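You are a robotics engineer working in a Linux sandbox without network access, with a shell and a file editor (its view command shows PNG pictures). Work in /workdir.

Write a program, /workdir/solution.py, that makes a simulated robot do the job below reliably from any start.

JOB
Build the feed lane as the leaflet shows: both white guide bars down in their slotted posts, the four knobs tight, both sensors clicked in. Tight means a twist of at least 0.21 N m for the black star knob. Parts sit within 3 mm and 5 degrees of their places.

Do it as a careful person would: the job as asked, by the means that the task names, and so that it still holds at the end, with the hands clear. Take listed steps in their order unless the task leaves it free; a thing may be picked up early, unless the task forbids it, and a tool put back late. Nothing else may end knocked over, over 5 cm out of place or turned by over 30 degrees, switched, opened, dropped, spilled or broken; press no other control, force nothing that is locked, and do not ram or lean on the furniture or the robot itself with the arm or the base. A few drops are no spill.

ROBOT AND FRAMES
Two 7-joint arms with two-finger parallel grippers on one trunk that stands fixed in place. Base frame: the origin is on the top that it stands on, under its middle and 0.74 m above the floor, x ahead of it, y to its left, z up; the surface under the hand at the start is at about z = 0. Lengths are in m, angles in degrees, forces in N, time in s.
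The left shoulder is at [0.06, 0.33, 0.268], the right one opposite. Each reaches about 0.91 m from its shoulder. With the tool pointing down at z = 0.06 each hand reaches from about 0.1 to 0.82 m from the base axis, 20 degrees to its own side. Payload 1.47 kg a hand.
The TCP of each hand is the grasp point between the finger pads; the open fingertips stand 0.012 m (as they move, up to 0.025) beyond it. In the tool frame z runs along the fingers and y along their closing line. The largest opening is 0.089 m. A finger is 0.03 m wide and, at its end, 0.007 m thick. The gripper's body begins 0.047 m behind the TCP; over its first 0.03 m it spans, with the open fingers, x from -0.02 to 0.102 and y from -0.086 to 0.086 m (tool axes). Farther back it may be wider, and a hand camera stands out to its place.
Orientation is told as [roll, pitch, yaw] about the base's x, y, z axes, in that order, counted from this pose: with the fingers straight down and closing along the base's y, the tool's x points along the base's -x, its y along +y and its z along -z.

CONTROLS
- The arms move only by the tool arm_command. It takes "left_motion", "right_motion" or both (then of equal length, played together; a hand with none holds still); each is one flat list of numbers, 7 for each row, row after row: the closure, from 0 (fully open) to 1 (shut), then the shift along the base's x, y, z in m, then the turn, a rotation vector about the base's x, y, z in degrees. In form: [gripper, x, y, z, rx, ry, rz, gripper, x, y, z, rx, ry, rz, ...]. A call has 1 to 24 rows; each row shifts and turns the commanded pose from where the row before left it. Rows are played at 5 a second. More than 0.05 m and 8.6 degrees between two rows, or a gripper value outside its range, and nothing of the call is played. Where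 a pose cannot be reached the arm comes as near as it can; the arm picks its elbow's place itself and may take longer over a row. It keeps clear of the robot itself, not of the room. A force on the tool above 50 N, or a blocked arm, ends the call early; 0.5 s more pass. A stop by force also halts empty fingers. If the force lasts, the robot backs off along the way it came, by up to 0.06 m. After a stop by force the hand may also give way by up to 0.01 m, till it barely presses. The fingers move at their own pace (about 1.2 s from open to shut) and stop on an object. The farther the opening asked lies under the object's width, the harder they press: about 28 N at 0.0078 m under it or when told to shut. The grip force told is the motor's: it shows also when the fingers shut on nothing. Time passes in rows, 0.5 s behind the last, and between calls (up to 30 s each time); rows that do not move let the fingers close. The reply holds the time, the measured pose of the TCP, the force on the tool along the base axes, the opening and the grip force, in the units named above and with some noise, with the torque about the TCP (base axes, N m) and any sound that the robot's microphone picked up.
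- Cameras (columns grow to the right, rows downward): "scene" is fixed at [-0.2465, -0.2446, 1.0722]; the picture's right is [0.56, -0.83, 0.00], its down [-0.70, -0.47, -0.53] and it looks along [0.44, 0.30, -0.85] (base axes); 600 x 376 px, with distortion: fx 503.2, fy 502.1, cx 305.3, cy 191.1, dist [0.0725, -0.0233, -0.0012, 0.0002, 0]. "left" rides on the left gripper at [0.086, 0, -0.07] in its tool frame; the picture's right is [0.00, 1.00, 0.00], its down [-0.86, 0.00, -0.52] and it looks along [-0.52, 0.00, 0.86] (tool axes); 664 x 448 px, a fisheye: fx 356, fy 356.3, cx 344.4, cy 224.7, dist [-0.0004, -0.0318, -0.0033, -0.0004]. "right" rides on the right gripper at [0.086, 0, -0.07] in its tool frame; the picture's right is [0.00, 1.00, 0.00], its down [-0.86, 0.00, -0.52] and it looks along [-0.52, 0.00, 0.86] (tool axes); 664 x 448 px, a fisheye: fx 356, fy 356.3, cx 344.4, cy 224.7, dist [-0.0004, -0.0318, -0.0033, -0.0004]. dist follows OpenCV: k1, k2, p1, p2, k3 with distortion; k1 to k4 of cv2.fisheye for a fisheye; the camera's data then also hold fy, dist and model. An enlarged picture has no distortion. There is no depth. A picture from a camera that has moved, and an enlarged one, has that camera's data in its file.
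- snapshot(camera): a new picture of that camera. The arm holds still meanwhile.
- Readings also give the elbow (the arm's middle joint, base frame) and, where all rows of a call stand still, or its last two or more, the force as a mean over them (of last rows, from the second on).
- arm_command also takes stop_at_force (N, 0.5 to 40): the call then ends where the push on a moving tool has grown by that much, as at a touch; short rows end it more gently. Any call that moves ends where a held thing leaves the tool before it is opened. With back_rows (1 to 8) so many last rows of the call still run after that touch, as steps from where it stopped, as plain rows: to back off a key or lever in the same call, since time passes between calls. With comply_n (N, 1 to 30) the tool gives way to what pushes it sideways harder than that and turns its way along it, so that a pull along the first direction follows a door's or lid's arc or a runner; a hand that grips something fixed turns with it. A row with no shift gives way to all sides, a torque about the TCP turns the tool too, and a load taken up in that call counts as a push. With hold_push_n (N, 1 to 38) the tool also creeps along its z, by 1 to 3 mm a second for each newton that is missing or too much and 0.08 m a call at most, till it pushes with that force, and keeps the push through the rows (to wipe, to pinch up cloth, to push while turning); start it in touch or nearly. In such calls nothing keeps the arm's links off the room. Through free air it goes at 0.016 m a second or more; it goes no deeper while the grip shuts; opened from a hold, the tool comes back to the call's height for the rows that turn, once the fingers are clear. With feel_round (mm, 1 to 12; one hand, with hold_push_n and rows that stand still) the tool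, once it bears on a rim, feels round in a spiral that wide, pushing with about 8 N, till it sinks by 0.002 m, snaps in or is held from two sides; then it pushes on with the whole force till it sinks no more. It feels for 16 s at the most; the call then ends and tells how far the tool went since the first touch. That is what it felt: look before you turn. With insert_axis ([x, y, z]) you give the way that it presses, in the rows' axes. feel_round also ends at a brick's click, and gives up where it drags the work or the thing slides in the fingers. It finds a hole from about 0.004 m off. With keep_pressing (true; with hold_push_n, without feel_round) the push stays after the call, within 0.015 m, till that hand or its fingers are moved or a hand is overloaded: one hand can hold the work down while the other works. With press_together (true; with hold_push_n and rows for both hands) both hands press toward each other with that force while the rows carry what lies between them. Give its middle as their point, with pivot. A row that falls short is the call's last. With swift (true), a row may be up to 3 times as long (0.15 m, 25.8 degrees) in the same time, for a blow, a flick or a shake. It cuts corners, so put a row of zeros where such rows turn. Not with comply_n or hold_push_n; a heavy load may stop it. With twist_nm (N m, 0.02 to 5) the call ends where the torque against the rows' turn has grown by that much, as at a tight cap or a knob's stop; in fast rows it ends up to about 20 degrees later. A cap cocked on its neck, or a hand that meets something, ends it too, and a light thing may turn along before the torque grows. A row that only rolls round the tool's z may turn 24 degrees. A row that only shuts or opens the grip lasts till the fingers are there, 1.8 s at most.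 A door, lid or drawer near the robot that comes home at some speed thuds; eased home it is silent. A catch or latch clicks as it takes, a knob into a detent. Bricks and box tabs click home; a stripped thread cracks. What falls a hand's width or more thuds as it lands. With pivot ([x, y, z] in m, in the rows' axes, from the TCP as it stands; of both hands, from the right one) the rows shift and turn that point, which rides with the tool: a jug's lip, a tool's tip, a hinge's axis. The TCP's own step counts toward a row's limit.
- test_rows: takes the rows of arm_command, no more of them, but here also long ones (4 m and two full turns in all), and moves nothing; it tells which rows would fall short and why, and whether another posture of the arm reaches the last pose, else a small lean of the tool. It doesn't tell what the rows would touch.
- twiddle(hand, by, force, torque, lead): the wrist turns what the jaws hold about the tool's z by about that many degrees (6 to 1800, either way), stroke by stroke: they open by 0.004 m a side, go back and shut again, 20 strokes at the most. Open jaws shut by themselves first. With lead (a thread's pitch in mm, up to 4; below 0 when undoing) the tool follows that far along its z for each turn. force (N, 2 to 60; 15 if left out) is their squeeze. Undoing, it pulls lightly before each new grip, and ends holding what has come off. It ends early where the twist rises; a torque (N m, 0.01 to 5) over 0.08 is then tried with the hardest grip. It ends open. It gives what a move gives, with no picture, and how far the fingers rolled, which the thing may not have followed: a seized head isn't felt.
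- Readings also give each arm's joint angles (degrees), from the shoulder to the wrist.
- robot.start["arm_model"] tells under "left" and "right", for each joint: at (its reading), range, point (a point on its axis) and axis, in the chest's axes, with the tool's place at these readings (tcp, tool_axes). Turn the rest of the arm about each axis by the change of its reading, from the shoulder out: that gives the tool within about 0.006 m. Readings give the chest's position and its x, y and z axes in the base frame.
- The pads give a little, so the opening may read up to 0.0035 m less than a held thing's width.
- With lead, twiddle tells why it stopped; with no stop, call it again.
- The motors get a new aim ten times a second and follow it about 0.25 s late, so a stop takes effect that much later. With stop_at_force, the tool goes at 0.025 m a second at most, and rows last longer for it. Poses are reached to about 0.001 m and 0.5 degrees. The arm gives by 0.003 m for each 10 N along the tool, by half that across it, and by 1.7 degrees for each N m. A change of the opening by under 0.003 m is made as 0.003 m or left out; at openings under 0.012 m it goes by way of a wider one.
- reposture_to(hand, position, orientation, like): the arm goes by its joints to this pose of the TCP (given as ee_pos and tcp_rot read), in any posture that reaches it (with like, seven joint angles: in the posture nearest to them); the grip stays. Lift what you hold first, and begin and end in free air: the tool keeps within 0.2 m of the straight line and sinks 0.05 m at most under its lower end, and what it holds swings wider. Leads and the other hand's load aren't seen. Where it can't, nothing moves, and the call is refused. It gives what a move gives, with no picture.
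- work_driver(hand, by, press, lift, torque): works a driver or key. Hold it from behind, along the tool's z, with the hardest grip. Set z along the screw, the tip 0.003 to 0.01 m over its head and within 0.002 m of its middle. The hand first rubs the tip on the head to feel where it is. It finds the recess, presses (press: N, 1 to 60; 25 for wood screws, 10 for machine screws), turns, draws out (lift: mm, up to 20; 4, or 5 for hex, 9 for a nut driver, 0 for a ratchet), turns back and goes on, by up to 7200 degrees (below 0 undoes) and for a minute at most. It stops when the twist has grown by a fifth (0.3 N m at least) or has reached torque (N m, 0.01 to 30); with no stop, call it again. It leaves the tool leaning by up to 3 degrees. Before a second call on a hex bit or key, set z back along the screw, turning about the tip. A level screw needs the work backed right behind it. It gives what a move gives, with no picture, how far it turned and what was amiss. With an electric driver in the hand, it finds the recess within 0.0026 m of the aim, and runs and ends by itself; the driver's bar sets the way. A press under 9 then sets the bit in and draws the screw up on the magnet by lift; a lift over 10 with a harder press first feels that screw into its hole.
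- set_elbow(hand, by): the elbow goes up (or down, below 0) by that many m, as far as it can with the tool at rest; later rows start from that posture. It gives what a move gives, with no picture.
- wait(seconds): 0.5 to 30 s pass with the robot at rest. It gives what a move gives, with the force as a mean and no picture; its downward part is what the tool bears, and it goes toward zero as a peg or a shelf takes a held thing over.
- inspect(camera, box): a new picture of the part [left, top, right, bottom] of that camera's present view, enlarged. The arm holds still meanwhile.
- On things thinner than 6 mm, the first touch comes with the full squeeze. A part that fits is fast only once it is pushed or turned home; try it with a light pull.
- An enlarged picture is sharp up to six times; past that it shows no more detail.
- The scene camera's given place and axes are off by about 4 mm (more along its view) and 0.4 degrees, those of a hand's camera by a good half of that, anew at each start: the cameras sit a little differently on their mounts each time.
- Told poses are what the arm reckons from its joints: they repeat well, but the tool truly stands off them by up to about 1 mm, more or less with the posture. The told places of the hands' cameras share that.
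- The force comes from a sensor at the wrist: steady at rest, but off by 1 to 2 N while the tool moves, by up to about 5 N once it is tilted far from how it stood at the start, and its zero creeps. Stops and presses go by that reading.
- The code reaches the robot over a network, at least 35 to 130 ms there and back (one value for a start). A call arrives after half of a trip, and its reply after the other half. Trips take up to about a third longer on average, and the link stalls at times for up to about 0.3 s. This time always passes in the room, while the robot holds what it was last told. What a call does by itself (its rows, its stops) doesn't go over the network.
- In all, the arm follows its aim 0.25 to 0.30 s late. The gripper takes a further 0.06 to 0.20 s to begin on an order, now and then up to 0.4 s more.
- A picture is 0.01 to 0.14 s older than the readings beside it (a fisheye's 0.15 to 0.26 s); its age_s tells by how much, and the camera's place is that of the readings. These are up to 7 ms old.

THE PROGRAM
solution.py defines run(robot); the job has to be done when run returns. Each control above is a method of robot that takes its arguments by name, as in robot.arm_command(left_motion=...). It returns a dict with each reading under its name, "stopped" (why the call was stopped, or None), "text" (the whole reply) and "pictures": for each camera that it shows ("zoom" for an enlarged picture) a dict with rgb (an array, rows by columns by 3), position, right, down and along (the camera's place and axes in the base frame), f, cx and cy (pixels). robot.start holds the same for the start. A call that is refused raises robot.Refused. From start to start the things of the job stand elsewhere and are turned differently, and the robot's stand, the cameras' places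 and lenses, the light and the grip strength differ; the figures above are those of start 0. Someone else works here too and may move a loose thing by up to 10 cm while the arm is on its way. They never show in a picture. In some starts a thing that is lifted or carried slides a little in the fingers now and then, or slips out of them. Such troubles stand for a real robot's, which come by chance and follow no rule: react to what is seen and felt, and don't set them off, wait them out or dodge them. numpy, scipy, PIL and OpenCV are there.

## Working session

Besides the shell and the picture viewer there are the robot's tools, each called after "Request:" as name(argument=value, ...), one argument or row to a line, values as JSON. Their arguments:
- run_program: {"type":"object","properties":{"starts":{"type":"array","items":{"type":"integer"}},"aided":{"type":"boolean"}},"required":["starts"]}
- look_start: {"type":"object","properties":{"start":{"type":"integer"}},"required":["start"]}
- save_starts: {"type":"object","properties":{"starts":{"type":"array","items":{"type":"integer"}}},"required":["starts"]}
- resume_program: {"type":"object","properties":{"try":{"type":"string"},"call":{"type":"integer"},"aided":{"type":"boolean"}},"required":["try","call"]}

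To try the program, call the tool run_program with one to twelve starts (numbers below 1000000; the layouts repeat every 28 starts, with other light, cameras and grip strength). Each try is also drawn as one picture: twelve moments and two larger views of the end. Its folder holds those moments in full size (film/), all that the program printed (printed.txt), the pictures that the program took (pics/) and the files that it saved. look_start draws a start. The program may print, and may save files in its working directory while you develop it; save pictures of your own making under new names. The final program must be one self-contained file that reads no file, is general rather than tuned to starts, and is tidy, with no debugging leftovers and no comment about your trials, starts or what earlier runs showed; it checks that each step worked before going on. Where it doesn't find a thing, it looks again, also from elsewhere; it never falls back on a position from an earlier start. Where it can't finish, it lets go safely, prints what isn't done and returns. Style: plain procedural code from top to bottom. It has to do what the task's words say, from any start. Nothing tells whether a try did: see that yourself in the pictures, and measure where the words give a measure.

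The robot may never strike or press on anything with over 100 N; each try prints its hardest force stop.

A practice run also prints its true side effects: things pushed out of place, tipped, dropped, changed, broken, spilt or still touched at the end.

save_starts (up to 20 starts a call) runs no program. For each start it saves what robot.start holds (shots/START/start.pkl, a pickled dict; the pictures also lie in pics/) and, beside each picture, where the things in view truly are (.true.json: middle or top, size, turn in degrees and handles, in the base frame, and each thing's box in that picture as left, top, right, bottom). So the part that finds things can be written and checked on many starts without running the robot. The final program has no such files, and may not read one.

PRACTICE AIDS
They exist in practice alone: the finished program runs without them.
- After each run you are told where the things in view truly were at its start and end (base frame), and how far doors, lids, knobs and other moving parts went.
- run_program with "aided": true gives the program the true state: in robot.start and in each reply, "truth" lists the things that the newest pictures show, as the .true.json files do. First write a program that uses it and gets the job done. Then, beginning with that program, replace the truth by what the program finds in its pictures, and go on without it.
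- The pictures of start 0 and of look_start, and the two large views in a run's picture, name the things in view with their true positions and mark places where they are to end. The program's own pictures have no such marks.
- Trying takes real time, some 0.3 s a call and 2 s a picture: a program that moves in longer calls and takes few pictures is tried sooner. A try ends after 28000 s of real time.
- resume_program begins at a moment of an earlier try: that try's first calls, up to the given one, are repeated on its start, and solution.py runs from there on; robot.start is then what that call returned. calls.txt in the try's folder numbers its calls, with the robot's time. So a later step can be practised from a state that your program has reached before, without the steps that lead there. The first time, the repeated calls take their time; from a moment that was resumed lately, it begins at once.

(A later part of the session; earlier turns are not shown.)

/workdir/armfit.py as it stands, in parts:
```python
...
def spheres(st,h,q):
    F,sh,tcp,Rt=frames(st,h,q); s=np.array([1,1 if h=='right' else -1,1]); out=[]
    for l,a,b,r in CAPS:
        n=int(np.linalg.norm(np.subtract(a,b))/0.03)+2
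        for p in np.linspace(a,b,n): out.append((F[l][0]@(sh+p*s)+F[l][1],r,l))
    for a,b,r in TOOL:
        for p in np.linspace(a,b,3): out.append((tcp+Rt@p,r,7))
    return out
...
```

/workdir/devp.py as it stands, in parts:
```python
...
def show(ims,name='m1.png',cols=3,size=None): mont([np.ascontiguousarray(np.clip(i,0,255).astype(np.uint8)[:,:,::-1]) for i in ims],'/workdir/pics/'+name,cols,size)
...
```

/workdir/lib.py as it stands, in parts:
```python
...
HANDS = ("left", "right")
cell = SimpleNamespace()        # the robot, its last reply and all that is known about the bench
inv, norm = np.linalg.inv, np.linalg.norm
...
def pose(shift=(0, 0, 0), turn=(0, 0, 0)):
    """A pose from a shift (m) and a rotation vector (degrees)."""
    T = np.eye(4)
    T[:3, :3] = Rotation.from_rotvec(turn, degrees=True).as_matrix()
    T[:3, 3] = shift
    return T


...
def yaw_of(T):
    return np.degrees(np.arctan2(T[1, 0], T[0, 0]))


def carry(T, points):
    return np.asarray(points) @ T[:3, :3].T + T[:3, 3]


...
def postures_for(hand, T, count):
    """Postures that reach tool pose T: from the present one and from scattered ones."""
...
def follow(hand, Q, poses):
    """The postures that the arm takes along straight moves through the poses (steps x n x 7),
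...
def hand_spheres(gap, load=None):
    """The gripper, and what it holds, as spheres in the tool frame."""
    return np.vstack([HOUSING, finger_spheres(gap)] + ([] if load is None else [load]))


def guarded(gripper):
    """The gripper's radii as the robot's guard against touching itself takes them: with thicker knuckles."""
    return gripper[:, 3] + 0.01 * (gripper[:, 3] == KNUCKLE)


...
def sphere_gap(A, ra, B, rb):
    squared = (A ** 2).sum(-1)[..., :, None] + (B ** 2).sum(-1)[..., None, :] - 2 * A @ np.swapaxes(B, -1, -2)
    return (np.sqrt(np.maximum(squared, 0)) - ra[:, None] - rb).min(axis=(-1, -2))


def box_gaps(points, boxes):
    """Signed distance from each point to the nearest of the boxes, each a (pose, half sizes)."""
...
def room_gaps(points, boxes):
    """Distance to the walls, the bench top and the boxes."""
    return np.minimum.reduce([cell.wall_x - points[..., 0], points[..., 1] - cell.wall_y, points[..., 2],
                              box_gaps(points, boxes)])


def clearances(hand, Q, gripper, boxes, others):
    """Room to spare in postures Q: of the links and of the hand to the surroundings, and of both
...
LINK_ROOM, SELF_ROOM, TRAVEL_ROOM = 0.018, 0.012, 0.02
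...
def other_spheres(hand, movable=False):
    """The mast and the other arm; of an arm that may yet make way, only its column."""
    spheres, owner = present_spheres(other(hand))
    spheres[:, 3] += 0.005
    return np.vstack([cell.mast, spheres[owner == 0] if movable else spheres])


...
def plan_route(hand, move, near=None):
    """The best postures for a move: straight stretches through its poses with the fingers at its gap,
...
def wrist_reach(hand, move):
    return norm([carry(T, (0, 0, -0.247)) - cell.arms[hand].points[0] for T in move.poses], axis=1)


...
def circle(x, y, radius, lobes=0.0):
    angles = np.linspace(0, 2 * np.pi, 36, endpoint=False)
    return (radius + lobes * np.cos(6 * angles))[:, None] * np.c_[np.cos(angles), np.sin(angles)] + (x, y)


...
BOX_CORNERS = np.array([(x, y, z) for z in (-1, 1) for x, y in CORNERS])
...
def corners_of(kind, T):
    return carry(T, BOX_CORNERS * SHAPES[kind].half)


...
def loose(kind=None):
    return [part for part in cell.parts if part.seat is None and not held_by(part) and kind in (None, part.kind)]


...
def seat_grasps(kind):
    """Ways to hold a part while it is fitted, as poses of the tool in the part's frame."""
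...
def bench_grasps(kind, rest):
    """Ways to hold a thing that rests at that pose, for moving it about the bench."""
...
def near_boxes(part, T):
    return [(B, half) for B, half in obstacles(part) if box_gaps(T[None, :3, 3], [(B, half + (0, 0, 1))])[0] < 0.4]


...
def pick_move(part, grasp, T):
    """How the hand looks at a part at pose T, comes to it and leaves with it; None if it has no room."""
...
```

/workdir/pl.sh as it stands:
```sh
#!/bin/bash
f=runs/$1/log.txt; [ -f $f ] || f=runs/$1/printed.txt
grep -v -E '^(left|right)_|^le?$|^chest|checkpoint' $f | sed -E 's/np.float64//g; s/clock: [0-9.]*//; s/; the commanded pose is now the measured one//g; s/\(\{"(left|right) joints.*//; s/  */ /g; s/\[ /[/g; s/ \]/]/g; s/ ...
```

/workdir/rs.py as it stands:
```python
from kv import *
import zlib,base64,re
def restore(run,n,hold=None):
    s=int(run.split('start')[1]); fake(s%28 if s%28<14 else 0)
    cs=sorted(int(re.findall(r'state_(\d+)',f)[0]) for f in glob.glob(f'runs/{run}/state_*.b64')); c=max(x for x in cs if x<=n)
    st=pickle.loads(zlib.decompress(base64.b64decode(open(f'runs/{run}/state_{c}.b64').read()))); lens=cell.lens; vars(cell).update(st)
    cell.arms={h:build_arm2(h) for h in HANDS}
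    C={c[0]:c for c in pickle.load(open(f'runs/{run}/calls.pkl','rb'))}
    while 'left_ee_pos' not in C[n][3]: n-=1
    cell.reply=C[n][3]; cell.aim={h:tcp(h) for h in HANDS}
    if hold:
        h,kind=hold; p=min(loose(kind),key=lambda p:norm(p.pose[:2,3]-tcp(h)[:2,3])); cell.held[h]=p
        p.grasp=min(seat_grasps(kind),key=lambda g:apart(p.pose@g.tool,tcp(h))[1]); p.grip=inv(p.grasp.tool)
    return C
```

```bash
cd /workdir; ./pl.sh 025_start23 | cut -c1-200 | head -80; cat kv.py; cat t41.py
```

```text
[19 26s] mount left [-3.87 .91 -2.4] [.285 .149 .] 4
[36 52s] mount right [-2.77 3.74 -3.64] [.285 .149 .] 4
[44 66s] new bar [.317 .414 .049] .886 .629
[44 66s] new bridge [.422 .505 .006] .75 .81
[44 66s] new block [.433 .332 .027] .854 .688
[44 66s] new post [.305 .562 .052] .785 .508
[47 69s] new knob [.414 .66 .012] .766 .521
[53 75s] new post [.173 .484 .052] .746 .7
[56 79s] new strip [.444 .146 .008] .912 .749
[56 79s] new holder [.446 -.032 .015] .87 .596
[64 92s] new bar [.324 -.102 .049] .975 .796
[64 92s] new strip [.38 .174 .008] .785 .734
[64 92s] new bridge [.608 -.227 .006] .567 .779
[64 92s] new post [.111 .13 .052] .788 .537
[70 100s] new post [.394 -.215 .052] .785 .545
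[70 100s] new sensor [.477 -.187 .013] .975 .473
[70 100s] new knob [.484 -.329 .012] .798 .452
[70 100s] new knob [.216 -.189 .012] .743 .525
[76 108s] new sensor [.107 -.19 .013] .699 .278
[89 121s] new knob [.085 .188 .012] .836 .507
[93 124s] sure sensor [.476 -.185 .013] [.993 -.122 -.001] 1.093 .534
[99 130s] sure sensor [.105 -.189 .013] [.306 .952 -.001] .999 .391
[99 130s] plan strip left [.444 .146 .008] 1 .021 .0
[104 138s] locate strip [2.23 -.68 -.75] [-.013 -.002 -.118] .791 [.728 .819] [.366 .13 .788]
[106 140s] locate strip [1.099 .164 .093] [.206 .029 .109] .734 [.691 .783] [.095 .054 .355]
[110 146s] grip 18.0 [-.133 .193 .056] [-.49 -.29 .16]
[111 146s] locate strip [-.577 -.804 .234] [-.155 -.021 -.119] .672 [.474 .755] [.114 .098 .45]
[118 153s] in hand [-.62 -.32 1.79] [.03 2.56 .02] [.679 .681] [.674 .625 .784]
[118 153s] base [.783 .79 .453] [-.039 .063 .168] .642 [.1 .103 .12]
[120 157s] sank .202 [.2 -.2 -.7]
[121 158s] pressed 5 [-1.58 2.01 3.97] 
[121 158s] at [.141 -.093 -1.198]
[130 166s] base [.214 .312 .043] [-.022 -.014 .116] .663 [.072 .107 .243]
[130 166s] base [.544 .42 .316] [-.046 .087 .04] .693 [.162 .165 .301]
[130 166s] seat strip [.529 -.106 -.128] [-.22 -1.84 .04] .676 [.123 .155 .215]
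[130 166s] push strip left [.38 .174 .008] [.008 .086 .] [-.64 .057 -.766] 40.0 1.51
[137 185s] pushed False [8.77 86.8 .44] [-.1 -.3 .3]
[143 192s] new strip [.381 .25 .008] .751 .617
[143 192s] relay block left [.433 .332 .027] [.295 -.286 .027] 1.0 .027 2.03
[147 202s] locate block [.836 .001 -.129] [-.016 .011 .427] .8 [.849 .752] [.197 .39 .886]
[149 203s] locate block [.216 -.57 1.186] [.196 -.186 -.143] .662 [.684 .623] [.054 .12 .243]
[153 210s] grip 22.0 [.476 -.341 .091] [-.4 -.28 .56]
[154 210s] locate block [-.018 .153 -.905] [.022 .012 -.007] .681 [.724 .669] [.221 .239 .305]
[165 228s] in hand [.216 -.512 .851] [-.385 -.168 .073] [.632 .614] [.644 .654 .702]
[168 230s] in hand [-.096 -.073 .003] [-.069 -.013 .034] [.587 .573] [.586 .639 .619]
[170 234s] set down [.809 -.664 .189]
[173 239s] Trouble: no strip can be reached.
[175 247s] Trouble: no strip can be reached.
[177 254s] Trouble: no strip can be reached.
[179 262s] Trouble: no strip can be reached.
[181 269s] Trouble: no strip can be reached.
[183 276s] Trouble: no strip can be reached.
[185 284s] Trouble: no strip can be reached.
[187 291s] Trouble: no strip can be reached.
[189 299s] Trouble: no strip can be reached.
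[191 306s] Trouble: no strip can be reached.
[193 314s] Trouble: no strip can be reached.
[195 322s] Trouble: no strip can be reached.
[197 330s] Trouble: no strip can be reached.
[199 338s] Stopped: not every strip could be fitted.
[205 346s] Not fitted: 1 of 2 strips, 1 of 1 blocks, 4 of 4 posts, 2 of 2 bars, 2 of 2 bridges, 4 of 4 knobs, 2 of 2 sensors.
[205 346s] end 500 s real 88 s cpu
from devp import *
import glob, sys
def kload(f):
    k=pickle.load(open(f,'rb'))
    for p in k['pics']:
        p.rgb=cv2.imdecode(p.rgb,1).astype(np.float32); p.fingers=[(FINGER,T) for T in p.fingers]
    return k
def kthings(k,skip=None): return [(PLATE,k['plate'])]+[(SHAPES[p['kind']],p['pose']) for p in k['parts'] if not (skip and p['held'])]
def kview(run,n,which=-1,scale=1,gain=1.3):
    fs=sorted(glob.glob(f'runs/{run}/k_{n:04d}_*.pkl')); ks=[kload(f) for f in fs]; p=ks[0]['pics'][which]
    things=[(SHAPES[q['kind']],q['pose']) for q in ks[-1]['parts'] if norm(q['pose'][:3,3]-ks[0]['T'][:3,3])>0.02 or len(ks)>1 and not q['held']]
    im=cv2.resize(np.clip(p.rgb*gain,0,255).astype(np.uint8),None,fx=scale,fy=scale,interpolation=cv2.INTER_CUBIC)
    for k in ks:
        th=things+[(SHAPES[j['kind']],j['T']) for j in ks if j is not k]
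        pts,_=visible_edges(p,SHAPES[k['kind']],k['T'],th)
        for u,v in (project(p,carry(k['T'],pts))+0.5)*scale-0.5: cv2.circle(im,(int(round(u*16)),int(round(v*16))),10,(0,255,255) if k['kind']=='plate' else (255,0,255),-1,cv2.LINE_AA,4)
    cv2.putText(im,f'{run} {n} {ks[0]["tag"]}',(5,20),0,0.6,(255,255,0),1)
    return im
if __name__=='__main__':
    fake(0); ims=[]
    for a in sys.argv[2:]:
        n,w=(a.split(':')+['-1'])[:2]; ims.append(kview(sys.argv[1],int(n),int(w)))
    print([i.shape for i in ims]); show(ims,'m1.png',int(os.environ.get('COLS',3)))
from t14 import *
ims=[]
for s in map(int,sys.argv[1:]):
    if s<14: layout(s)
    else:
        fake(0); plate,parts=pickle.load(open(f'layouts/{s}.pkl','rb')); set_plate(plate); cell.parts=parts
    im=np.full((480,700,3),200,np.uint8); y0=cell.plate[1,3]
    def px(p): p=np.atleast_2d(p); return np.c_[350-(p[:,1]-y0)*600, 440-p[:,0]*600]
    for T,h in cell.fixed: cv2.polylines(im,[cv2.convexHull(px(carry(T,BOX_CORNERS*h)).astype(np.int32))],True,(0,0,0),1)
    for p in cell.parts:
        cv2.fillConvexPoly(im,cv2.convexHull(px(corners_of(p.kind,p.pose)).astype(np.int32)),dict(strip=(0,150,0),bar=(255,255,255),post=(255,255,200),knob=(0,0,0),sensor=(255,120,0),bridge=(0,0,255),block=(255,0,0),holder=(120,120,120))[p.kind])
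    for c,r in (((.06,.33),.074),((.06,-.33),.074),((0,0),.054)): cv2.circle(im,tuple(px(np.array(c))[0].astype(int).tolist()),int(r*600),(60,60,60),2)
    cv2.putText(im,str(s),(5,20),0,.7,(255,0,0),2); ims.append(im)
show(ims,cols=2)
```

```bash
cd /workdir; ./pl.sh 025_start25 | grep -v -E 'locate|grip|in hand|base|  at|pressed|sank' | cut -c1-200 | head -110
```

```text
[17 19s] mount left [-1.56 -.91 -3.11] [.235 -.2 .] 4
[38 56s] mount right [-1.42 1.85 -1.43] [.235 -.2 .] 4
[41 59s] new bridge [.416 .179 .006] .891 .836
[41 59s] new holder [.394 -.381 .014] .87 .673
[41 59s] new knob [.331 -.008 .012] .722 .409
[51 76s] new bar [.213 .059 .049] .844 .767
[51 76s] new block [.126 -.107 .027] .912 .691
[51 76s] new knob [.252 .16 .012] .804 .48
[54 79s] new post [.022 .103 .052] .761 .718
[54 79s] new post [.109 .148 .052] .752 .597
[60 90s] new strip [.351 -.199 .008] .884 .65
[64 96s] new bar [.325 -.455 .049] .94 .687
[64 96s] new bridge [.459 -.651 .006] .859 .63
[64 96s] new sensor [.201 -.544 .013] 1.109 .349
[64 96s] new knob [.25 -.558 .012] .77 .513
[67 101s] new sensor [.311 -.529 .013] 1.048 .532
[67 101s] new knob [.241 -.732 .012] .775 .583
[77 116s] new strip [.415 -.221 .008] .887 .678
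[87 128s] new post [.117 -.241 .052] .706 .509
[142 195s] new post [.075 -.484 .052] .733 .565
[146 198s] sure sensor [.203 -.544 .013] [.032 .999 -.001] 1.194 .474
[150 201s] sure sensor [.313 -.528 .013] [.251 -.968 -.001] 1.133 .512
[150 201s] plan strip left [.415 -.221 .008] 0 .005 .24
[173 231s] at [.119 -.59 -.923]
[186 250s] seat strip [-.195 .291 -.419] [-.184 -1.433 -.127] .709 [.123 .175 .7]
[186 250s] plan strip right [.351 -.199 .008] 1 .013 1.56
[210 284s] at [.523 .363 -.022]
[219 293s] seat strip [.103 -.68 -.321] [-.02 -1.77 -.27] .697 [.121 .199 .218]
[219 293s] plan block right [.126 -.107 .027] 0 .021 13.57
[233 311s] Trouble: the block cannot be brought to its place.
[247 331s] set down [.528 -.213 .625]
[250 336s] plan block right [.385 -.26 .027] 0 .0 10.51
[264 354s] Trouble: no clear way for the arm.
[276 372s] set down [-.048 -.172 .919]
[279 376s] plan block right [.385 -.275 .027] 0 .0 6.96
[292 391s] Trouble: no clear way for the arm.
[304 408s] set down [.278 -.005 .894]
[307 412s] plan block right [.385 -.275 .027] 0 .0 6.53
[323 434s] again right [60.01 -88.35 -32.48 153.04 -35.07 110.89 44.88] [55.2 -85.7 -31.7 153.7 -33.5 108 41.1] .001 .115
[324 435s] again right [60.01 -88.35 -32.48 153.04 -35.07 110.89 44.88] [55.1 -85.7 -31.7 153.8 -33.5 107.9 41.] .001 .015
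[328 440s] again right [60.01 -88.35 -32.48 153.04 -35.07 110.89 44.88] [55.3 -85.8 -31.7 153.7 -33.6 107.9 41.] .0 .217
[333 447s] again right [60.01 -88.35 -32.48 153.04 -35.07 110.89 44.88] [55.3 -85.6 -31.7 153.7 -33.5 107.9 41.] .001 .142
[334 448s] STRAYED right [55.3 -85.6 -31.7 153.7 -33.5 107.9 41.] [67.49 -90.09 -38.45 134.79 -27.01 117.13 50.55] [54.4 -79.8 -39.6 136.2 -22.2 110.5 37.6] .085
[334 448s] again right [60.01 -88.35 -32.48 153.04 -35.07 110.89 44.88] [54.4 -79.8 -39.6 136.2 -22.2 110.5 37.6] .068 20.05
[334 448s] Trouble: the arm did not take the planned posture.
[345 458s] Trouble: the block slipped out of the fingers.
[352 466s] new block [.386 -.303 .027] .912 .769
[356 468s] sure block [.386 -.304 .027] [-.002 -0 1.] .897 .537
[356 468s] plan block right [.386 -.304 .027] 0 .095 11.04
[370 486s] <arm_command stopped: stopped in row 5 (right hand): the held thing left the tool>
[370 487s] SHORT [38.9 -27.7 -34 151.4 -18.8 53 -160.7] [-.04 -0 -99.18] [.3 0 -.4] {'topped in row 5 (right hand)': 'the held thing left the tool'}
[370 487s] Trouble: stopped in row 5 (right hand): the held thing left the tool.
[377 494s] new block [.391 -.26 .011] .939 .602
[381 497s] sure block [.392 -.26 .011] [.136 .991 .011] .953 .648
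[381 497s] relay block right [.392 -.26 .011] [.385 -.125 .027] 1.0 45.0 .046
[407 537s] set down [.039 .162 .969]
[413 545s] new block [.385 -.124 .027] .908 .778
[417 547s] sure block [.385 -.124 .027] [-.001 .002 1.] .916 .614
[417 547s] plan block right [.385 -.124 .027] 0 .139 6.37
[434 574s] again right [62.67 -89.94 -32.75 152.73 -35.87 112.61 47.08] [57.6 -86.7 -32.2 153.3 -34.3 109.3 42.9] .0 .224
[435 575s] again right [62.67 -89.94 -32.75 152.73 -35.87 112.61 47.08] [57.6 -86.5 -32.1 153.2 -34.2 109.3 42.8] .001 .239
[446 587s] at [.92 -.06 1.68]
[451 592s] seat block [.086 .207 .627] [-.051 -.67 .441] .63 [.239 .069 .413]
[451 592s] ahead knob [.331 -.008 .012]
[451 592s] relay knob right [.331 -.008 .012] [.385 -.035 .012] 1.0 .0 9.32
[475 646s] set down [.338 -.422 .881]
[478 650s] plan post right [.075 -.484 .052] 0 29.97 1.86
[492 677s] <arm_command stopped: stopped in row 5 (right hand): the held thing left the tool>
[492 678s] SHORT [-44.7 -40.9 -38.1 152.1 -13.6 91.8 -156.7] [.75 .6 -107.3] [.4 0 -.2] {'topped in row 5 (right hand)': 'the held thing left the tool'}
[492 678s] Trouble: stopped in row 5 (right hand): the held thing left the tool.
[499 686s] new post [.079 -.498 .052] .712 .757
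[505 698s] sure post [.081 -.499 .052] [-0 .002 1.] .735 .736
[505 698s] plan post right [.081 -.499 .052] 0 29.89 1.72
[528 733s] at [.87 -.47 131.8]
[529 736s] at [1.07 .03 115.8]
[530 737s] at [1.77 .13 115.7]
[531 746s] at [-1.43 -.67 32.9]
[532 747s] at [-1.63 -.67 30.2]
[533 758s] at [-.627 .235 -.499]
[538 762s] seat post [.038 1.088 -.525] [.682 .493 .239] .65 [.083 .13 .411]
[538 762s] plan post right [.022 .103 .052] 3 15.0 2.32
[565 809s] at [.386 -.094 -.472]
[570 814s] seat post [-.378 -.279 -1.212] [-.206 .047 .086] .603 [.067 .102 .395]
[570 814s] plan post right [.109 .148 .052] 2 .024 2.44
[594 851s] at [.712 .207 .365]
[599 856s] seat post [-.049 .473 -.093] [.198 .138 -.145] .481 [.058 .183 .388]
[599 856s] relay bar right [.325 -.455 .049] [.28 .265 .049] 1.0 .412 1.59
[624 892s] set down [.5 .259 -.292]
[627 896s] Trouble: no post can be reached.
[629 899s] Trouble: no post can be reached.
[631 902s] Trouble: no post can be reached.
[633 905s] Trouble: no post can be reached.
[635 908s] Trouble: no post can be reached.
[637 912s] Trouble: no post can be reached.
[639 915s] Trouble: no post can be reached.
[641 918s] Trouble: no post can be reached.
[643 921s] Trouble: no post can be reached.
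[645 924s] Trouble: no post can be reached.
[647 927s] Trouble: no post can be reached.
[649 930s] Trouble: no post can be reached.
[651 933s] Trouble: no post can be reached.
[653 936s] Trouble: no post can be reached.
[655 940s] Trouble: no post can be reached.
[657 943s] Trouble: no post can be reached.
[659 946s] Trouble: no post can be reached.
[661 949s] Trouble: no post can be reached.
[663 952s] Trouble: no post can be reached.
[665 955s] Stopped: not every post could be fitted.
[681 987s] Not fitted: 1 of 4 posts, 2 of 2 bars, 2 of 2 bridges, 4 of 4 knobs, 2 of 2 sensors.
[681 987s] end 1076 s real 113 s cpu
```

```bash
cd /workdir; ./pl.sh 025_start41 | grep -E 'new|plate|ahead|push|relay|Trouble|Stopp|sure' | cut -c1-200 | head -80
```

```text
[45 68s] new bar [.314 .083 .049] .955 .597
[45 68s] new strip [.393 -.11 .008] .925 .674
[45 68s] new bridge [.076 .131 .006] .75 .664
[45 68s] new holder [.444 -.326 .014] .788 .635
[45 68s] new post [.169 -.147 .052] .806 .467
[45 68s] new post [.172 -.014 .053] .801 .53
[48 72s] new block [.536 .154 .027] .919 .645
[48 72s] new post [.276 .278 .052] .775 .54
[48 72s] new knob [.218 .199 .012] .742 .625
[48 72s] new knob [.478 .232 .012] .782 .437
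[61 87s] new bar [.281 -.394 .049] .946 .701
[61 87s] new strip [.457 -.157 .008] .868 .742
[61 87s] new bridge [.438 -.554 .006] .836 .622
[61 87s] new post [.245 -.48 .052] .75 .501
[61 87s] new sensor [.371 -.552 .013] 1.054 .286
[61 87s] new sensor [.17 -.316 .013] 1.054 .306
[64 92s] new knob [.251 -.559 .012] .736 .634
[72 104s] new knob [.349 -.452 .012] .805 .483
[76 106s] sure sensor [.37 -.553 .013] [.13 .992 -.] 1.033 .544
[80 110s] sure sensor [.172 -.317 .013] [.653 .758 .] 1.138 .392
[171 213s] ahead sensor [.172 -.317 .013]
[171 213s] relay bar right [.281 -.394 .049] [.445 -.134 .049] 1.0 .374 2.79
[197 274s] ahead sensor [.172 -.317 .013]
[197 274s] relay post left [.169 -.147 .052] [.34 .181 .052] 1.0 .022 .163
[226 344s] ahead sensor [.172 -.317 .013]
[226 344s] push sensor right [.172 -.317 .013] [-.053 .092 .] [.006 -.694 -.72] 43.96 7.42
[238 393s] new sensor [.168 -.319 .013] 1.023 .289
[242 395s] sure sensor [.172 -.317 .013] [.669 .743 -.001] 1.045 .321
[242 395s] ahead sensor [.172 -.317 .013]
[242 395s] relay post right [.245 -.48 .052] [.445 .151 .052] 1.0 .035 1.62
[269 458s] ahead sensor [.172 -.317 .013]
[269 458s] push sensor right [.172 -.317 .013] [-.009 .035 .] [-.166 .621 -.766] 40.0 6.94
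[276 502s] pushed False [-8.89 35.15 .4] [0 -1.1 -.5]
[283 511s] new sensor [.156 -.297 .013] .948 .305
[287 513s] sure sensor [.156 -.299 .013] [.826 .564 -.] .924 .323
[287 513s] ahead sensor [.156 -.299 .013]
[287 513s] push sensor right [.156 -.299 .013] [-.045 .078 .] [-.31 -.748 -.587] 54.07 6.24
[293 555s] pushed True [-17.22 30.24 1.28] [0 0 -.2]
[299 562s] new sensor [.152 -.294 .013] 1.07 .416
[303 564s] sure sensor [.153 -.294 .013] [.837 .547 -.004] 1.137 .363
[303 564s] ahead sensor [.153 -.294 .013]
[303 564s] push sensor right [.153 -.294 .013] [-.016 .061 .] [-.247 -.399 -.883] 27.99 8.59
[309 606s] pushed True [-4.67 18.66 -.01] [.1 -.2 -.3]
[315 612s] new sensor [.149 -.287 .013] .917 .294
[319 614s] sure sensor [.147 -.288 .013] [.875 .484 -.] .922 .336
[319 614s] ahead sensor [.147 -.288 .013]
[449 863s] ahead sensor [.147 -.288 .013]
[821 2022s] Trouble: no sensor can be reached.
[823 2055s] Trouble: no sensor can be reached.
[825 2088s] Trouble: no sensor can be reached.
[827 2120s] Trouble: no sensor can be reached.
[829 2153s] Trouble: no sensor can be reached.
[831 2186s] Trouble: no sensor can be reached.
[833 2218s] Trouble: no sensor can be reached.
[835 2251s] Trouble: no sensor can be reached.
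[837 2284s] Trouble: no sensor can be reached.
[839 2317s] Trouble: no sensor can be reached.
[841 2349s] Trouble: no sensor can be reached.
[843 2382s] Trouble: no sensor can be reached.
[845 2415s] Trouble: no sensor can be reached.
[847 2448s] Trouble: no sensor can be reached.
[849 2480s] Stopped: not every sensor could be fitted.
```

```bash
cd /workdir; cat > pv.py <<'E'
from rs import *
def planview(label='',sc=900):
    im=np.full((620,900,3),200,np.uint8); y0=cell.plate[1,3]
    def px(p): p=np.atleast_2d(p); return np.c_[450-(p[:,1]-y0)*sc, 590-p[:,0]*sc]
    for T,h in cell.fixed: cv2.polylines(im,[cv2.convexHull(px(carry(T,BOX_CORNERS*h)).astype(np.int32))],True,(0,0,0),1)
    for p in cell.parts:
        cv2.fillConvexPoly(im,cv2.convexHull(px(corners_of(p.kind,p.pose)).astype(np.int32)),dict(strip=(0,150,0),bar=(255,255,255),post=(255,255,100),knob=(0,0,0),sensor=(255,120,0),bridge=(0,0,255),block=(255,0,0),holder=(120,120,120))[p.kind])
    for c,r in (((.06,.33),.074),((.06,-.33),.074),((0,0),.054)): cv2.circle(im,tuple(px(np.array(c))[0].astype(int).tolist()),int(r*sc),(60,60,60),2)
    cv2.putText(im,label,(5,20),0,.7,(255,0,0),2); return im
if __name__=='__main__':
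    ims=[]
    for a in sys.argv[1:]:
        r,n=a.split(':'); restore(r,int(n)); ims.append(planview(a))
    show(ims,'m1.png',2)
E
python3 pv.py 025_start23:175 025_start25:220 025_start41:171 025_start41:449; cat t14.py; ls runs/025_start23 runs/025_start25 | head -80 | tr '\n' ' '; ls layouts
```

```text
# offline: plan the whole job on a saved layout
from devp import *
import sys
def layout(s):
    fake(s if s<14 else 0); plate,parts=pickle.load(open(f'layouts/{s}.pkl','rb')); set_plate(plate); cell.parts=[p for p in parts if not over_plate(p.pose[:3,3])]
    for p in parts:
        p.fast=False; p.sure=True
        if p.kind=='sensor' and s==7 and p.pose[0,3]>0.1: p.pose=flat(*p.pose[:3,3],-90)@pose(turn=(0,96,0))
        if p.kind=='sensor' and s==13 and p.pose[0,3]<0.2: p.pose=flat(*p.pose[:3,3],45.6)@pose(turn=(0,90,0))
def job(s):
    layout(s); print(s,end=' ')
    def pk(part,route): cell.cur=part; cell.sl=f"{round(slant_of(route.move.tool)) or ''}"+(f'*{route.cost:.0f}' if route.cost>2 else '')
    def fi(hand,goals,seat):
        cell.cur.pose=goals[0]; cell.cur.seat=seat; print(f'{cell.cur.kind[:2]}{hand[0].upper()}{cell.sl or ""}',end='')
        if cell.cur.kind in('knob','sensor'):
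            r=plan_reach(cell.cur,*((-0.008, 0.042, (0, 15, -15, 25, -25), SWING) if cell.cur.kind=='knob' else (0.027,0))); print(f'+{r.hand[0]}'+(f'*{r.cost:.0f}' if r.cost>2 else ''),end='')
    def sd(hand,goals): cell.cur.pose=goals[0]; print(f'({cell.cur.kind[:2]}{hand[0].upper()}{cell.sl or ""}>{goals[0][0,3]:.2f},{goals[0][1,3]:.2f}{"U" if cell.cur.kind=="sensor" and goals[0][2,2]>.9 else ""})',end='')
    def dg(part,r): sh=(r.move.poses[3]-r.move.tool)[:3,3]; part.pose=nudged(part.pose,sh-.004*unit(sh)); print(f'<push {part.kind[:2]}{r.hand[0].upper()}{slant_of(r.move.tool):.0f}*{r.cost:.0f} {sh[:2]} tipz {carry(r.move.tool,(0,0,tip_reach(0)))[2]:.3f} z {r.move.tool[:3,2].round(2)} xdot {abs(r.move.tool[:3,0]@unit(sh)):.1f}>',end='')
    lib.pick,lib.fit_in,lib.set_down,lib.shove,lib.survey,lib.log=pk,fi,sd,dg,lambda *k,**o:None,lambda *a:print('AHEAD',a[1],end=' ') if a[0]=='ahead' else None
    for kind in ORDER:
        t0=time.time()
        if kind in ('post','bar'): any(clear_ahead(kind) for _ in range(8)); print(f'[{time.time()-t0:.0f}]' if time.time()-t0>4 else '',end='')
        for _ in range(8):
            if not loose(kind) or not open_seats(kind): break
            t0=time.time()
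            try: fit_next(kind)
            except Trouble as e: print('!!',e,[p.pose[:3,3] for p in loose(kind)],end=' '); break
            finally: print(f'[{time.time()-t0:.0f}]' if time.time()-t0>4 else '',end=' ',flush=True)
    print()
if __name__=='__main__':
    for s in map(int,sys.argv[1:]): job(s)
runs/025_start23: calls.pkl calls.txt film film.png k_0044_survey.pkl k_0047_survey.pkl k_0050_survey.pkl k_0053_survey.pkl k_0056_survey.pkl k_0064_survey.pkl k_0067_survey.pkl k_0070_survey.pkl k_0073_survey.pkl k_0076_survey.pkl k_0080_survey.pkl k_0083_survey.pkl k_0086_survey.pkl k_0089_survey.pkl k_0104_locate.pkl k_0106_locate.pkl k_0111_locate.pkl k_0118_grip.pkl k_0118_plate.pkl k_0130_after.pkl k_0130_plate.pkl k_0143_survey.pkl k_0147_locate.pkl k_0149_locate.pkl k_0154_locate.pkl k_0165_grip.pkl k_0168_grip.pkl log.txt pics printed.txt solution.py state_130.b64 state_143.b64 state_173.b64 state_175.b64 state_177.b64 state_179.b64 state_181.b64 state_183.b64 state_185.b64 state_187.b64 state_189.b64 state_191.b64 state_193.b64 state_195.b64 state_197.b64 state_99.b64  runs/025_start25: calls.pkl calls.txt film film.png k_0041_survey.pkl k_0048_survey.pkl k_0051_survey.pkl k_0054_survey.pkl k_0060_survey.pkl k_0064_survey.pkl k_0067_survey.pkl k_0070_survey.pkl k_0073_survey.pkl k_0077_survey.pkl k_0080_survey.pkl k_0083_survey.pkl k_0087_survey.pkl k_0090_survey.pkl k_0093_survey.pkl k_0096_survey.pkl k_0103_survey.pkl k_0107_survey.pkl k_0110_survey.pkl k_0113_survey.pkl k_0117_survey.pkl k_0120_survey.pkl 0.pkl
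1.pkl
10.pkl
11.pkl
12.pkl
13.pkl
14.pkl
15.pkl
16.pkl
17.pkl
18.pkl
19.pkl
2.pkl
3.pkl
4.pkl
5.pkl
6.pkl
7.pkl
8.pkl
9.pkl
```

View /workdir/pics/m1.png

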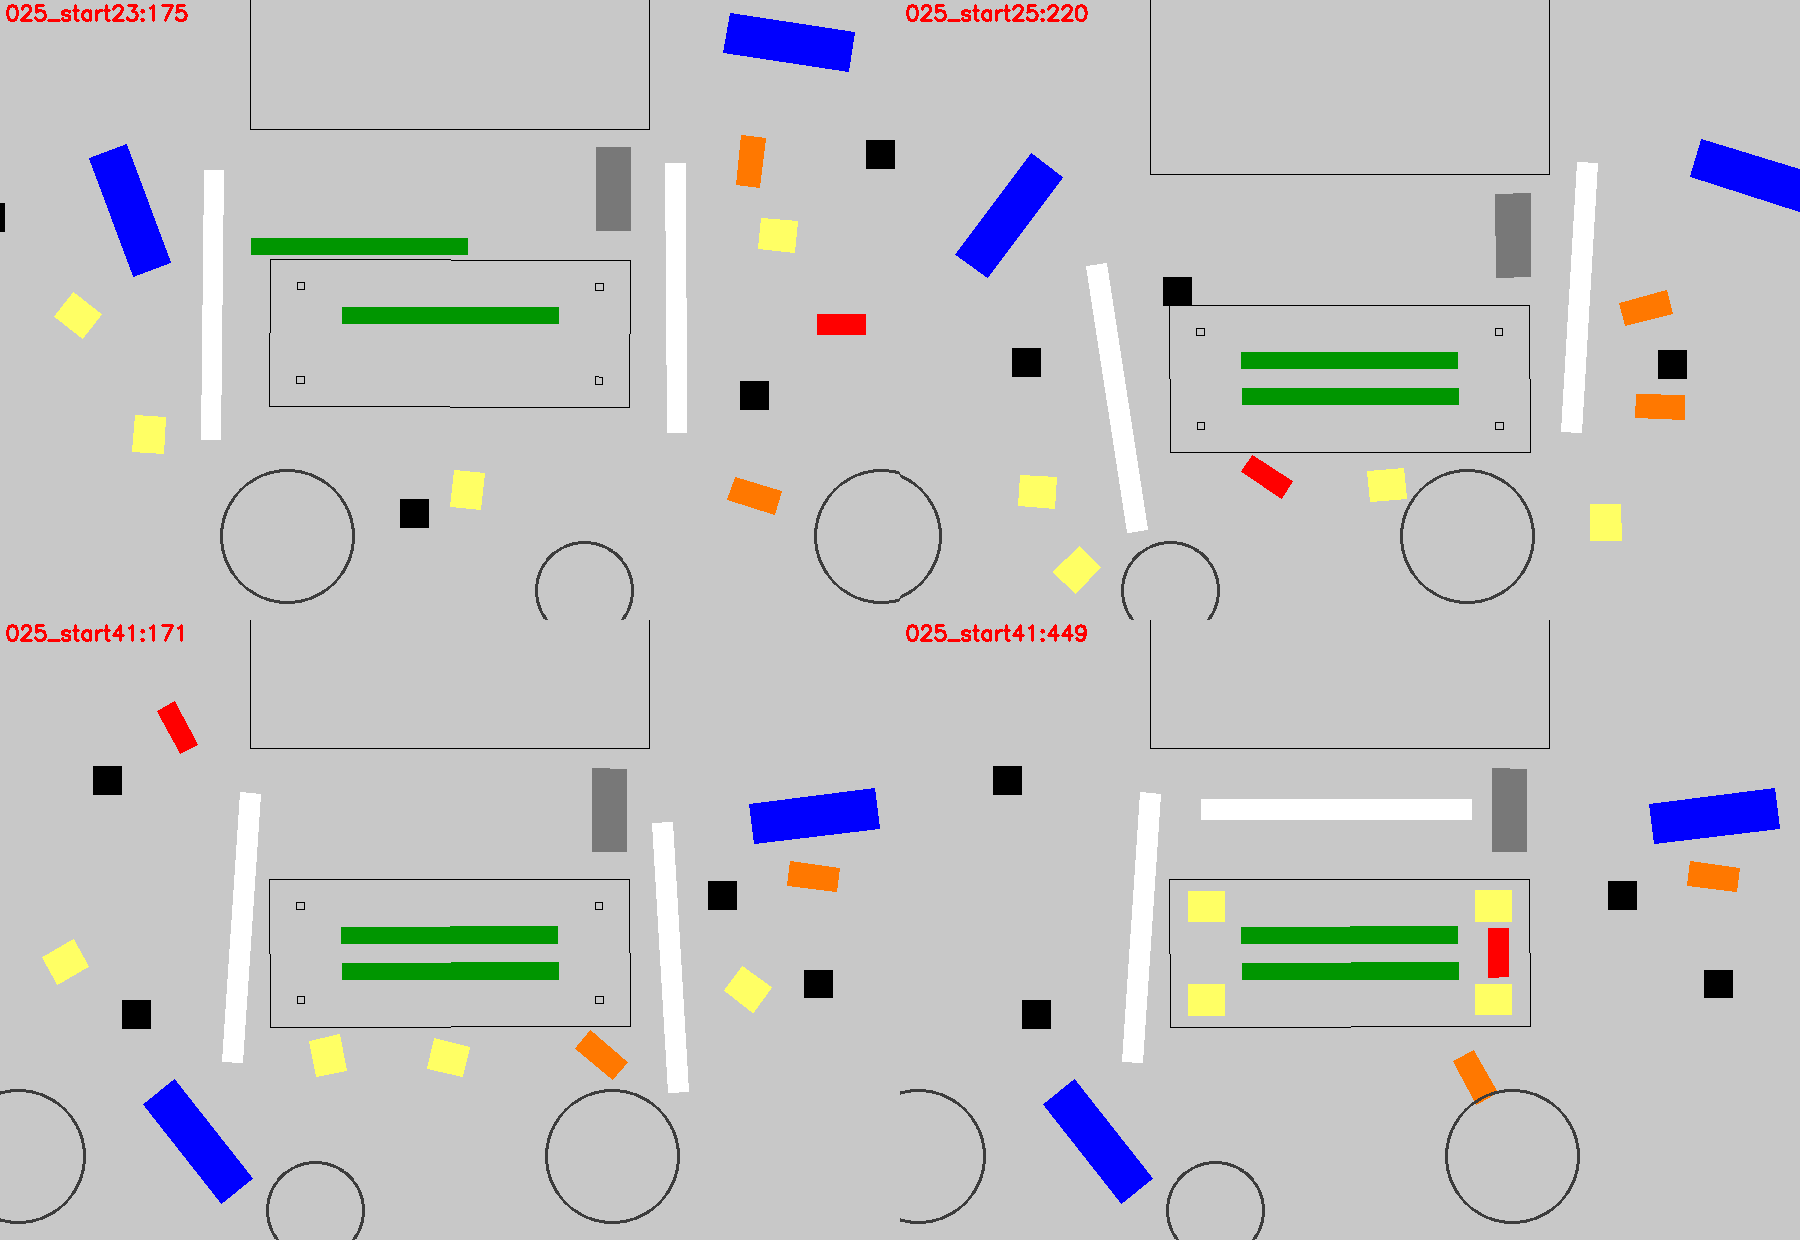

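```bash
cd /workdir; cat > t57.py <<'E'
from rs import *
from collections import Counter
def why_route(hand,move):
    gripper, others = hand_spheres(move.gap), other_spheres(hand, movable=True)
    middles = np.array([carry(T, gripper[:, :3]) for T in move.poses])
    if (room_gaps(middles, move.boxes) - gripper[:, 3]).min() < 0.0005: return 'gap'
    if wrist_reach(hand, move).max() > 0.72: return 'far'
    Q = postures_for(hand, move.poses[0], 96)
    if not len(Q): return 'noIK'
    links, _, own = clearances(hand, Q, gripper, move.boxes, others)
    ok=(links > LINK_ROOM) & (own > SELF_ROOM)
    if not ok.any(): return f'start l{links.max():.3f} o{own.max():.3f}'
    ways,smooth=follow(hand,Q[ok],move.poses)
    if not smooth.any(): return 'rough'
    ways = ways[:, smooth].transpose(1, 0, 2)
    links, _, own = (c.reshape(len(ways), -1).min(axis=1) for c in clearances(hand, ways.reshape(-1, 7), gripper, move.boxes, others))
    k=np.argmax(np.minimum(links-LINK_ROOM,own-SELF_ROOM)); r=plan_route(hand,move)
    return f'way l{links[k]:.3f} o{own[k]:.3f}'+(f' OK {r.cost:.1f}' if r else '')
def why(part,grasps=None):
    grasps=grasps or seat_grasps(part.kind)+bench_grasps(part.kind,part.pose)
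    for g in grasps:
        tool=part.pose@g.tool; mv=pick_move(part,g,part.pose)
        boxes=near_boxes(part,tool); gr=hand_spheres(g.width+.008); mid=carry(tool,gr[:,:3])
        columns = np.vstack([cell.mast] + [arm.spheres[arm.links == 0] for arm in cell.arms.values()])
        a=(box_gaps(mid,boxes)-gr[:,3]).min(); b=sphere_gap(mid,guarded(gr),columns[:,:3],columns[:,3])-SELF_ROOM
        if mv or min(a,b)>-.006: print(f'w{g.width:.3f} z{tool[:3,2].round(2)} x{tool[:3,0].round(1)} box{a:.3f} col{b:.3f}',[why_route(h,mv) for h in HANDS] if mv else '')
if __name__=='__main__':
    restore('025_start25',220); p=min(loose('post'),key=lambda p:norm(p.pose[:2,3]-(.117,-.241))); print(p.pose[:3,3],yaw_of(p.pose))
    cell.parts=[q for q in cell.parts if q.kind!='block']; why(p)
E
OMP_NUM_THREADS=1 python3 t57.py
```

```text
[ 0.117 -0.241  0.052] 95.08503384770535
w0.034 z[ 0.02 -0.26 -0.97] x[-0.1  1.  -0.3] box0.061 col-0.005 
w0.034 z[ 0.05 -0.5  -0.87] x[ 0.1 -0.9  0.5] box0.061 col-0.001 
w0.034 z[ 0.05 -0.5  -0.87] x[-0.1  0.9 -0.5] box0.061 col-0.001 
w0.034 z[ 0.08 -0.86 -0.5 ] x[-0.   0.5 -0.9] box0.044 col0.000 
w0.034 z[ 0.08 -0.86 -0.5 ] x[-0.   0.5 -0.9] box0.043 col-0.005 
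w0.034 z[ 0.08 -0.86 -0.5 ] x[-0.   0.5 -0.9] box0.044 col0.006 
w0.034 z[ 0.06 -0.7  -0.71] x[-0.1  0.7 -0.7] box0.061 col-0.002 
w0.034 z[ 0.06 -0.7  -0.71] x[-0.1  0.7 -0.7] box0.061 col0.004 
w0.034 z[ 0.04 -0.5  -0.87] x[-0.1  0.9 -0.5] box0.061 col-0.004 
w0.034 z[ 0.04 -0.5  -0.87] x[-0.1  0.9 -0.5] box0.061 col0.001 
w0.034 z[ 0.02 -0.26 -0.97] x[-0.1  1.  -0.3] box0.061 col-0.000 
w0.034 z[ 0. -0. -1.] x[-0.1  1.  -0. ] box0.061 col-0.005 
w0.034 z[ 0.04 -0.5  -0.87] x[ 0.1 -0.9  0.5] box0.061 col-0.004 
w0.034 z[ 0.04 -0.5  -0.87] x[ 0.1 -0.9  0.5] box0.061 col0.001 
w0.034 z[ 0.06 -0.7  -0.71] x[ 0.1 -0.7  0.7] box0.061 col-0.002 
w0.034 z[ 0.06 -0.7  -0.71] x[ 0.1 -0.7  0.7] box0.061 col0.004 
w0.034 z[ 0.08 -0.86 -0.5 ] x[ 0.  -0.5  0.9] box0.060 col0.000 
w0.034 z[ 0.08 -0.86 -0.5 ] x[ 0.  -0.5  0.9] box0.060 col0.006 
w0.034 z[ 0.08 -0.86 -0.5 ] x[ 0.  -0.5  0.9] box0.060 col-0.005 
```

```bash
cd /workdir; cat t_col.py | head -40; cat dbg.py
```

```text
from dev import *
import collections
C=collections.defaultdict(list)
for s in range(14):
  for c in ('left','right'):
    pic=load(f'shots/{s}/pics/000_{c}.png'); tr=json.load(open(f'shots/{s}/pics/000_{c}.true.json'))['things']
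    im=cv2.GaussianBlur(pic['rgb'].astype(np.float32),(0,0),0.7); L=np.log(im+4)
    F=np.stack([L[...,0]-L[...,2],L[...,1]-(L[...,0]+L[...,2])/2,L.mean(-1)],-1)
    U,V=np.meshgrid(np.arange(664.),np.arange(448.)); P=onz(pic,np.stack([U,V],-1),0)
    ys=[t['centre'][1] for t in tr if 'bar' in t['name']]
    m=(P[...,0]>0)&(P[...,0]<0.65)&(V<270)&(np.abs(P[...,1]-(np.mean(ys) if ys else 0))<0.55)&(F[...,0]>0.25)&(F[...,0]<1.0)&(np.abs(F[...,1])<0.12)&(F[...,2]>2.8)&(F[...,2]<5)
    if m.sum()<500: continue
    ref=np.median(F[m],axis=0); print(s,c,ref.round(2),np.percentile(F[m][:,0],[10,90]).round(2),'white',np.median(F[440:446,250:420].reshape(-1,3),axis=0).round(2),'finger',np.median(F[330:360,170:195].reshape(-1,3),axis=0).round(2))
    for t in tr:
        n=t['name'].split()[-1]; p=np.array(t['centre']); p[2]=t['foot_top_z'][1]
        a=np.radians(t['yaw']); off={'post':0.012,'knob':0.009,'bridge':0.015}.get(n,0)
        p[:2]+=off*np.array([-np.sin(a),np.cos(a)]) if n=='post' else off*np.array([np.cos(a),np.sin(a)])
        u,v=proj(pic,p)
        if 40<u<620 and 5<v<270 and n!='sensor': C[n].append(F[int(round(v)),int(round(u))]-ref)
np.set_printoptions(precision=2,suppress=True,linewidth=200)
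for n,v in C.items(): print(n,len(v)); print(np.percentile(v,[0,10,25,50,75,90,100],axis=0).T)


# ---- dev harness
import pickle, zlib, base64, traceback
np.set_printoptions(precision=3, suppress=True, linewidth=200)
import builtins, time
DEV = SimpleNamespace(n=0, pics=[], t0=time.time(), keep=True, said=[], file=None, cap=1500)
def log(*a):
    if DEV.file is None: DEV.file = open('log.txt', 'w')
    builtins.print(f"[{DEV.n} {cell.reply.get('clock', 0):.0f}s]", *[np.round(x, 2 if np.abs(x).max() > 1.5 else 3) if isinstance(x, (float, np.ndarray, np.floating)) else x for x in a], flush=True, file=DEV.file)
def dev_print(text):
    log(text); DEV.said.append(f'{DEV.n}:{text}')
def keep(pictures, tag, kind, T):
    if not DEV.keep: return
    out = []
    for p in pictures:
        q = SimpleNamespace(**vars(p)); q.rgb = cv2.imencode('.png', p.rgb.astype(np.uint8))[1]; q.slopes = q.colours = None; q.fingers = [F for _, F in p.fingers]; out.append(q)
    pickle.dump(dict(pics=out, tag=tag, kind=kind, T=T, parts=[dict(kind=p.kind, pose=place_of(p), seat=p.seat, held=held_by(p)) for p in cell.parts], plate=cell.plate), open(f'k_{DEV.n:04d}_{tag}.pkl', 'wb'))
def extras():
    r = cell.reply
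    return {k[-28:]: v for k, v in r.items() if not k.startswith(('left_', 'right_', 'chest', 'head')) and 'allow' not in k and k not in ('clock', 'stopped', 'text', 'pictures', 'truth')} or ''
def checkpoint():
    st = {k: v for k, v in vars(cell).items() if k not in ('robot', 'reply', 'lens')}
    st['lens'] = {h: SimpleNamespace(**{**vars(l), 'rgb': np.zeros(l.rgb.shape[:2], np.uint8), 'fingers': [], 'slopes': None, 'colours': None}) for h, l in cell.lens.items()}
    open(f'state_{DEV.n}.b64', 'wb').write(base64.b64encode(zlib.compress(pickle.dumps(st))))
    log('checkpoint')
class Counted:
    def __init__(self, robot): self.r = robot; self.start = robot.start; self.Refused = robot.Refused
    def __getattr__(self, name):
        f = getattr(self.r, name)
        def g(**k):
            DEV.n += 1
            if DEV.n > DEV.cap: raise SystemError('cap')
            r = f(**k)
            if r.get('stopped') and not {'stop_at_force', 'feel_round', 'torque'} & set(k): log(f'   <{name} stopped: {r["stopped"]}>')
            if name != 'twiddle' and r.get('heard'): log('   <heard', r['heard'], '>')
            DEV.pics.append((DEV.n, name, k, {a: b for a, b in r.items() if a not in ('pictures', 'truth', 'text')}))
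            return r
        return g
real_run = run
def run(robot):
    robot = Counted(robot); globals()['print'] = dev_print
    try:
        if 'STATE' in globals():
            vars(cell).update(pickle.loads(zlib.decompress(base64.b64decode(STATE)))); cell.robot, cell.reply, DEV.n = robot, robot.start, CALL; vars(cell).setdefault('lost_at', None); vars(cell).setdefault('lost', {}); vars(cell).setdefault('heard', ''); vars(cell).setdefault('camera_place', {h: np.array([.086, 0, -.07]) for h in HANDS}); cell.arms = {h: build_arm2(h) for h in HANDS}
            resumed()
        else:
            real_run(robot)
    except Exception:
        log(traceback.format_exc(limit=-6)); DEV.said.append(traceback.format_exc(limit=-2)[-400:])
    log('end', round(time.time() - DEV.t0), 's real', round(time.process_time()), 's cpu')
    pickle.dump(DEV.pics, open('calls.pkl', 'wb'))
    builtins.print(len(DEV.said), 'said;', DEV.n, 'calls;', ' | '.join(t[:70] for t in DEV.said[:-1])[:300], DEV.said[-1:])
def resumed():
    build()

def build_arm2(hand):
    arm = cell.arms[hand]; mirror = np.array([1, -np.sign(arm.points[0][1]), 1])
    groups = [(link, beads(arm.points[0] + mirror * a, arm.points[0] + mirror * b, r)) for link, a, b, r in ARM_CAPSULES]
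    arm.spheres, arm.links = np.vstack([s for _, s in groups]), np.concatenate([[link] * len(s) for link, s in groups])
    return arm
```

Request:
look_start(
  start=25,
)

```text
clock: 0.0
left_ee_pos: [0.3891, -0.0444, 0.3057]
left_tcp_rot: [0.0, 0.0, 0.0]
left_wrist_force: [0.0, 0.0, 0.0]
left_torque: [0.0, 0.0, 0.0]
left_finger_gap: 0.0887
left_finger_force: 0.1
left_joint angles: [46.9, 3.7, 1.9, 99.8, -0.1, 76.5, -131.2]
left_elbow: [0.107, 0.2769, 0.5568]
right_ee_pos: [0.3806, -0.4014, 0.3035]
right_tcp_rot: [0.1, 0.0, 0.0]
right_wrist_force: [0.0, 0.0, 0.0]
right_torque: [0.0, 0.0, 0.0]
right_finger_gap: 0.0887
right_finger_force: 0.0
right_joint angles: [-55.0, -36.3, 31.9, 131.3, 18.5, 81.2, 148.7]
right_elbow: [0.0042, -0.202, 0.531]
chest position: [0.0001, -0.0, 0.2678]
chest axes: [[1.0, 0.0004, 0.0], [-0.0004, 1.0, 0.0], [0.0, 0.0, 1.0]]
pictures: runs/026_start25/pics/000_scene.png, runs/026_start25/pics/000_right.png, runs/026_start25/pics/000_left.png
```

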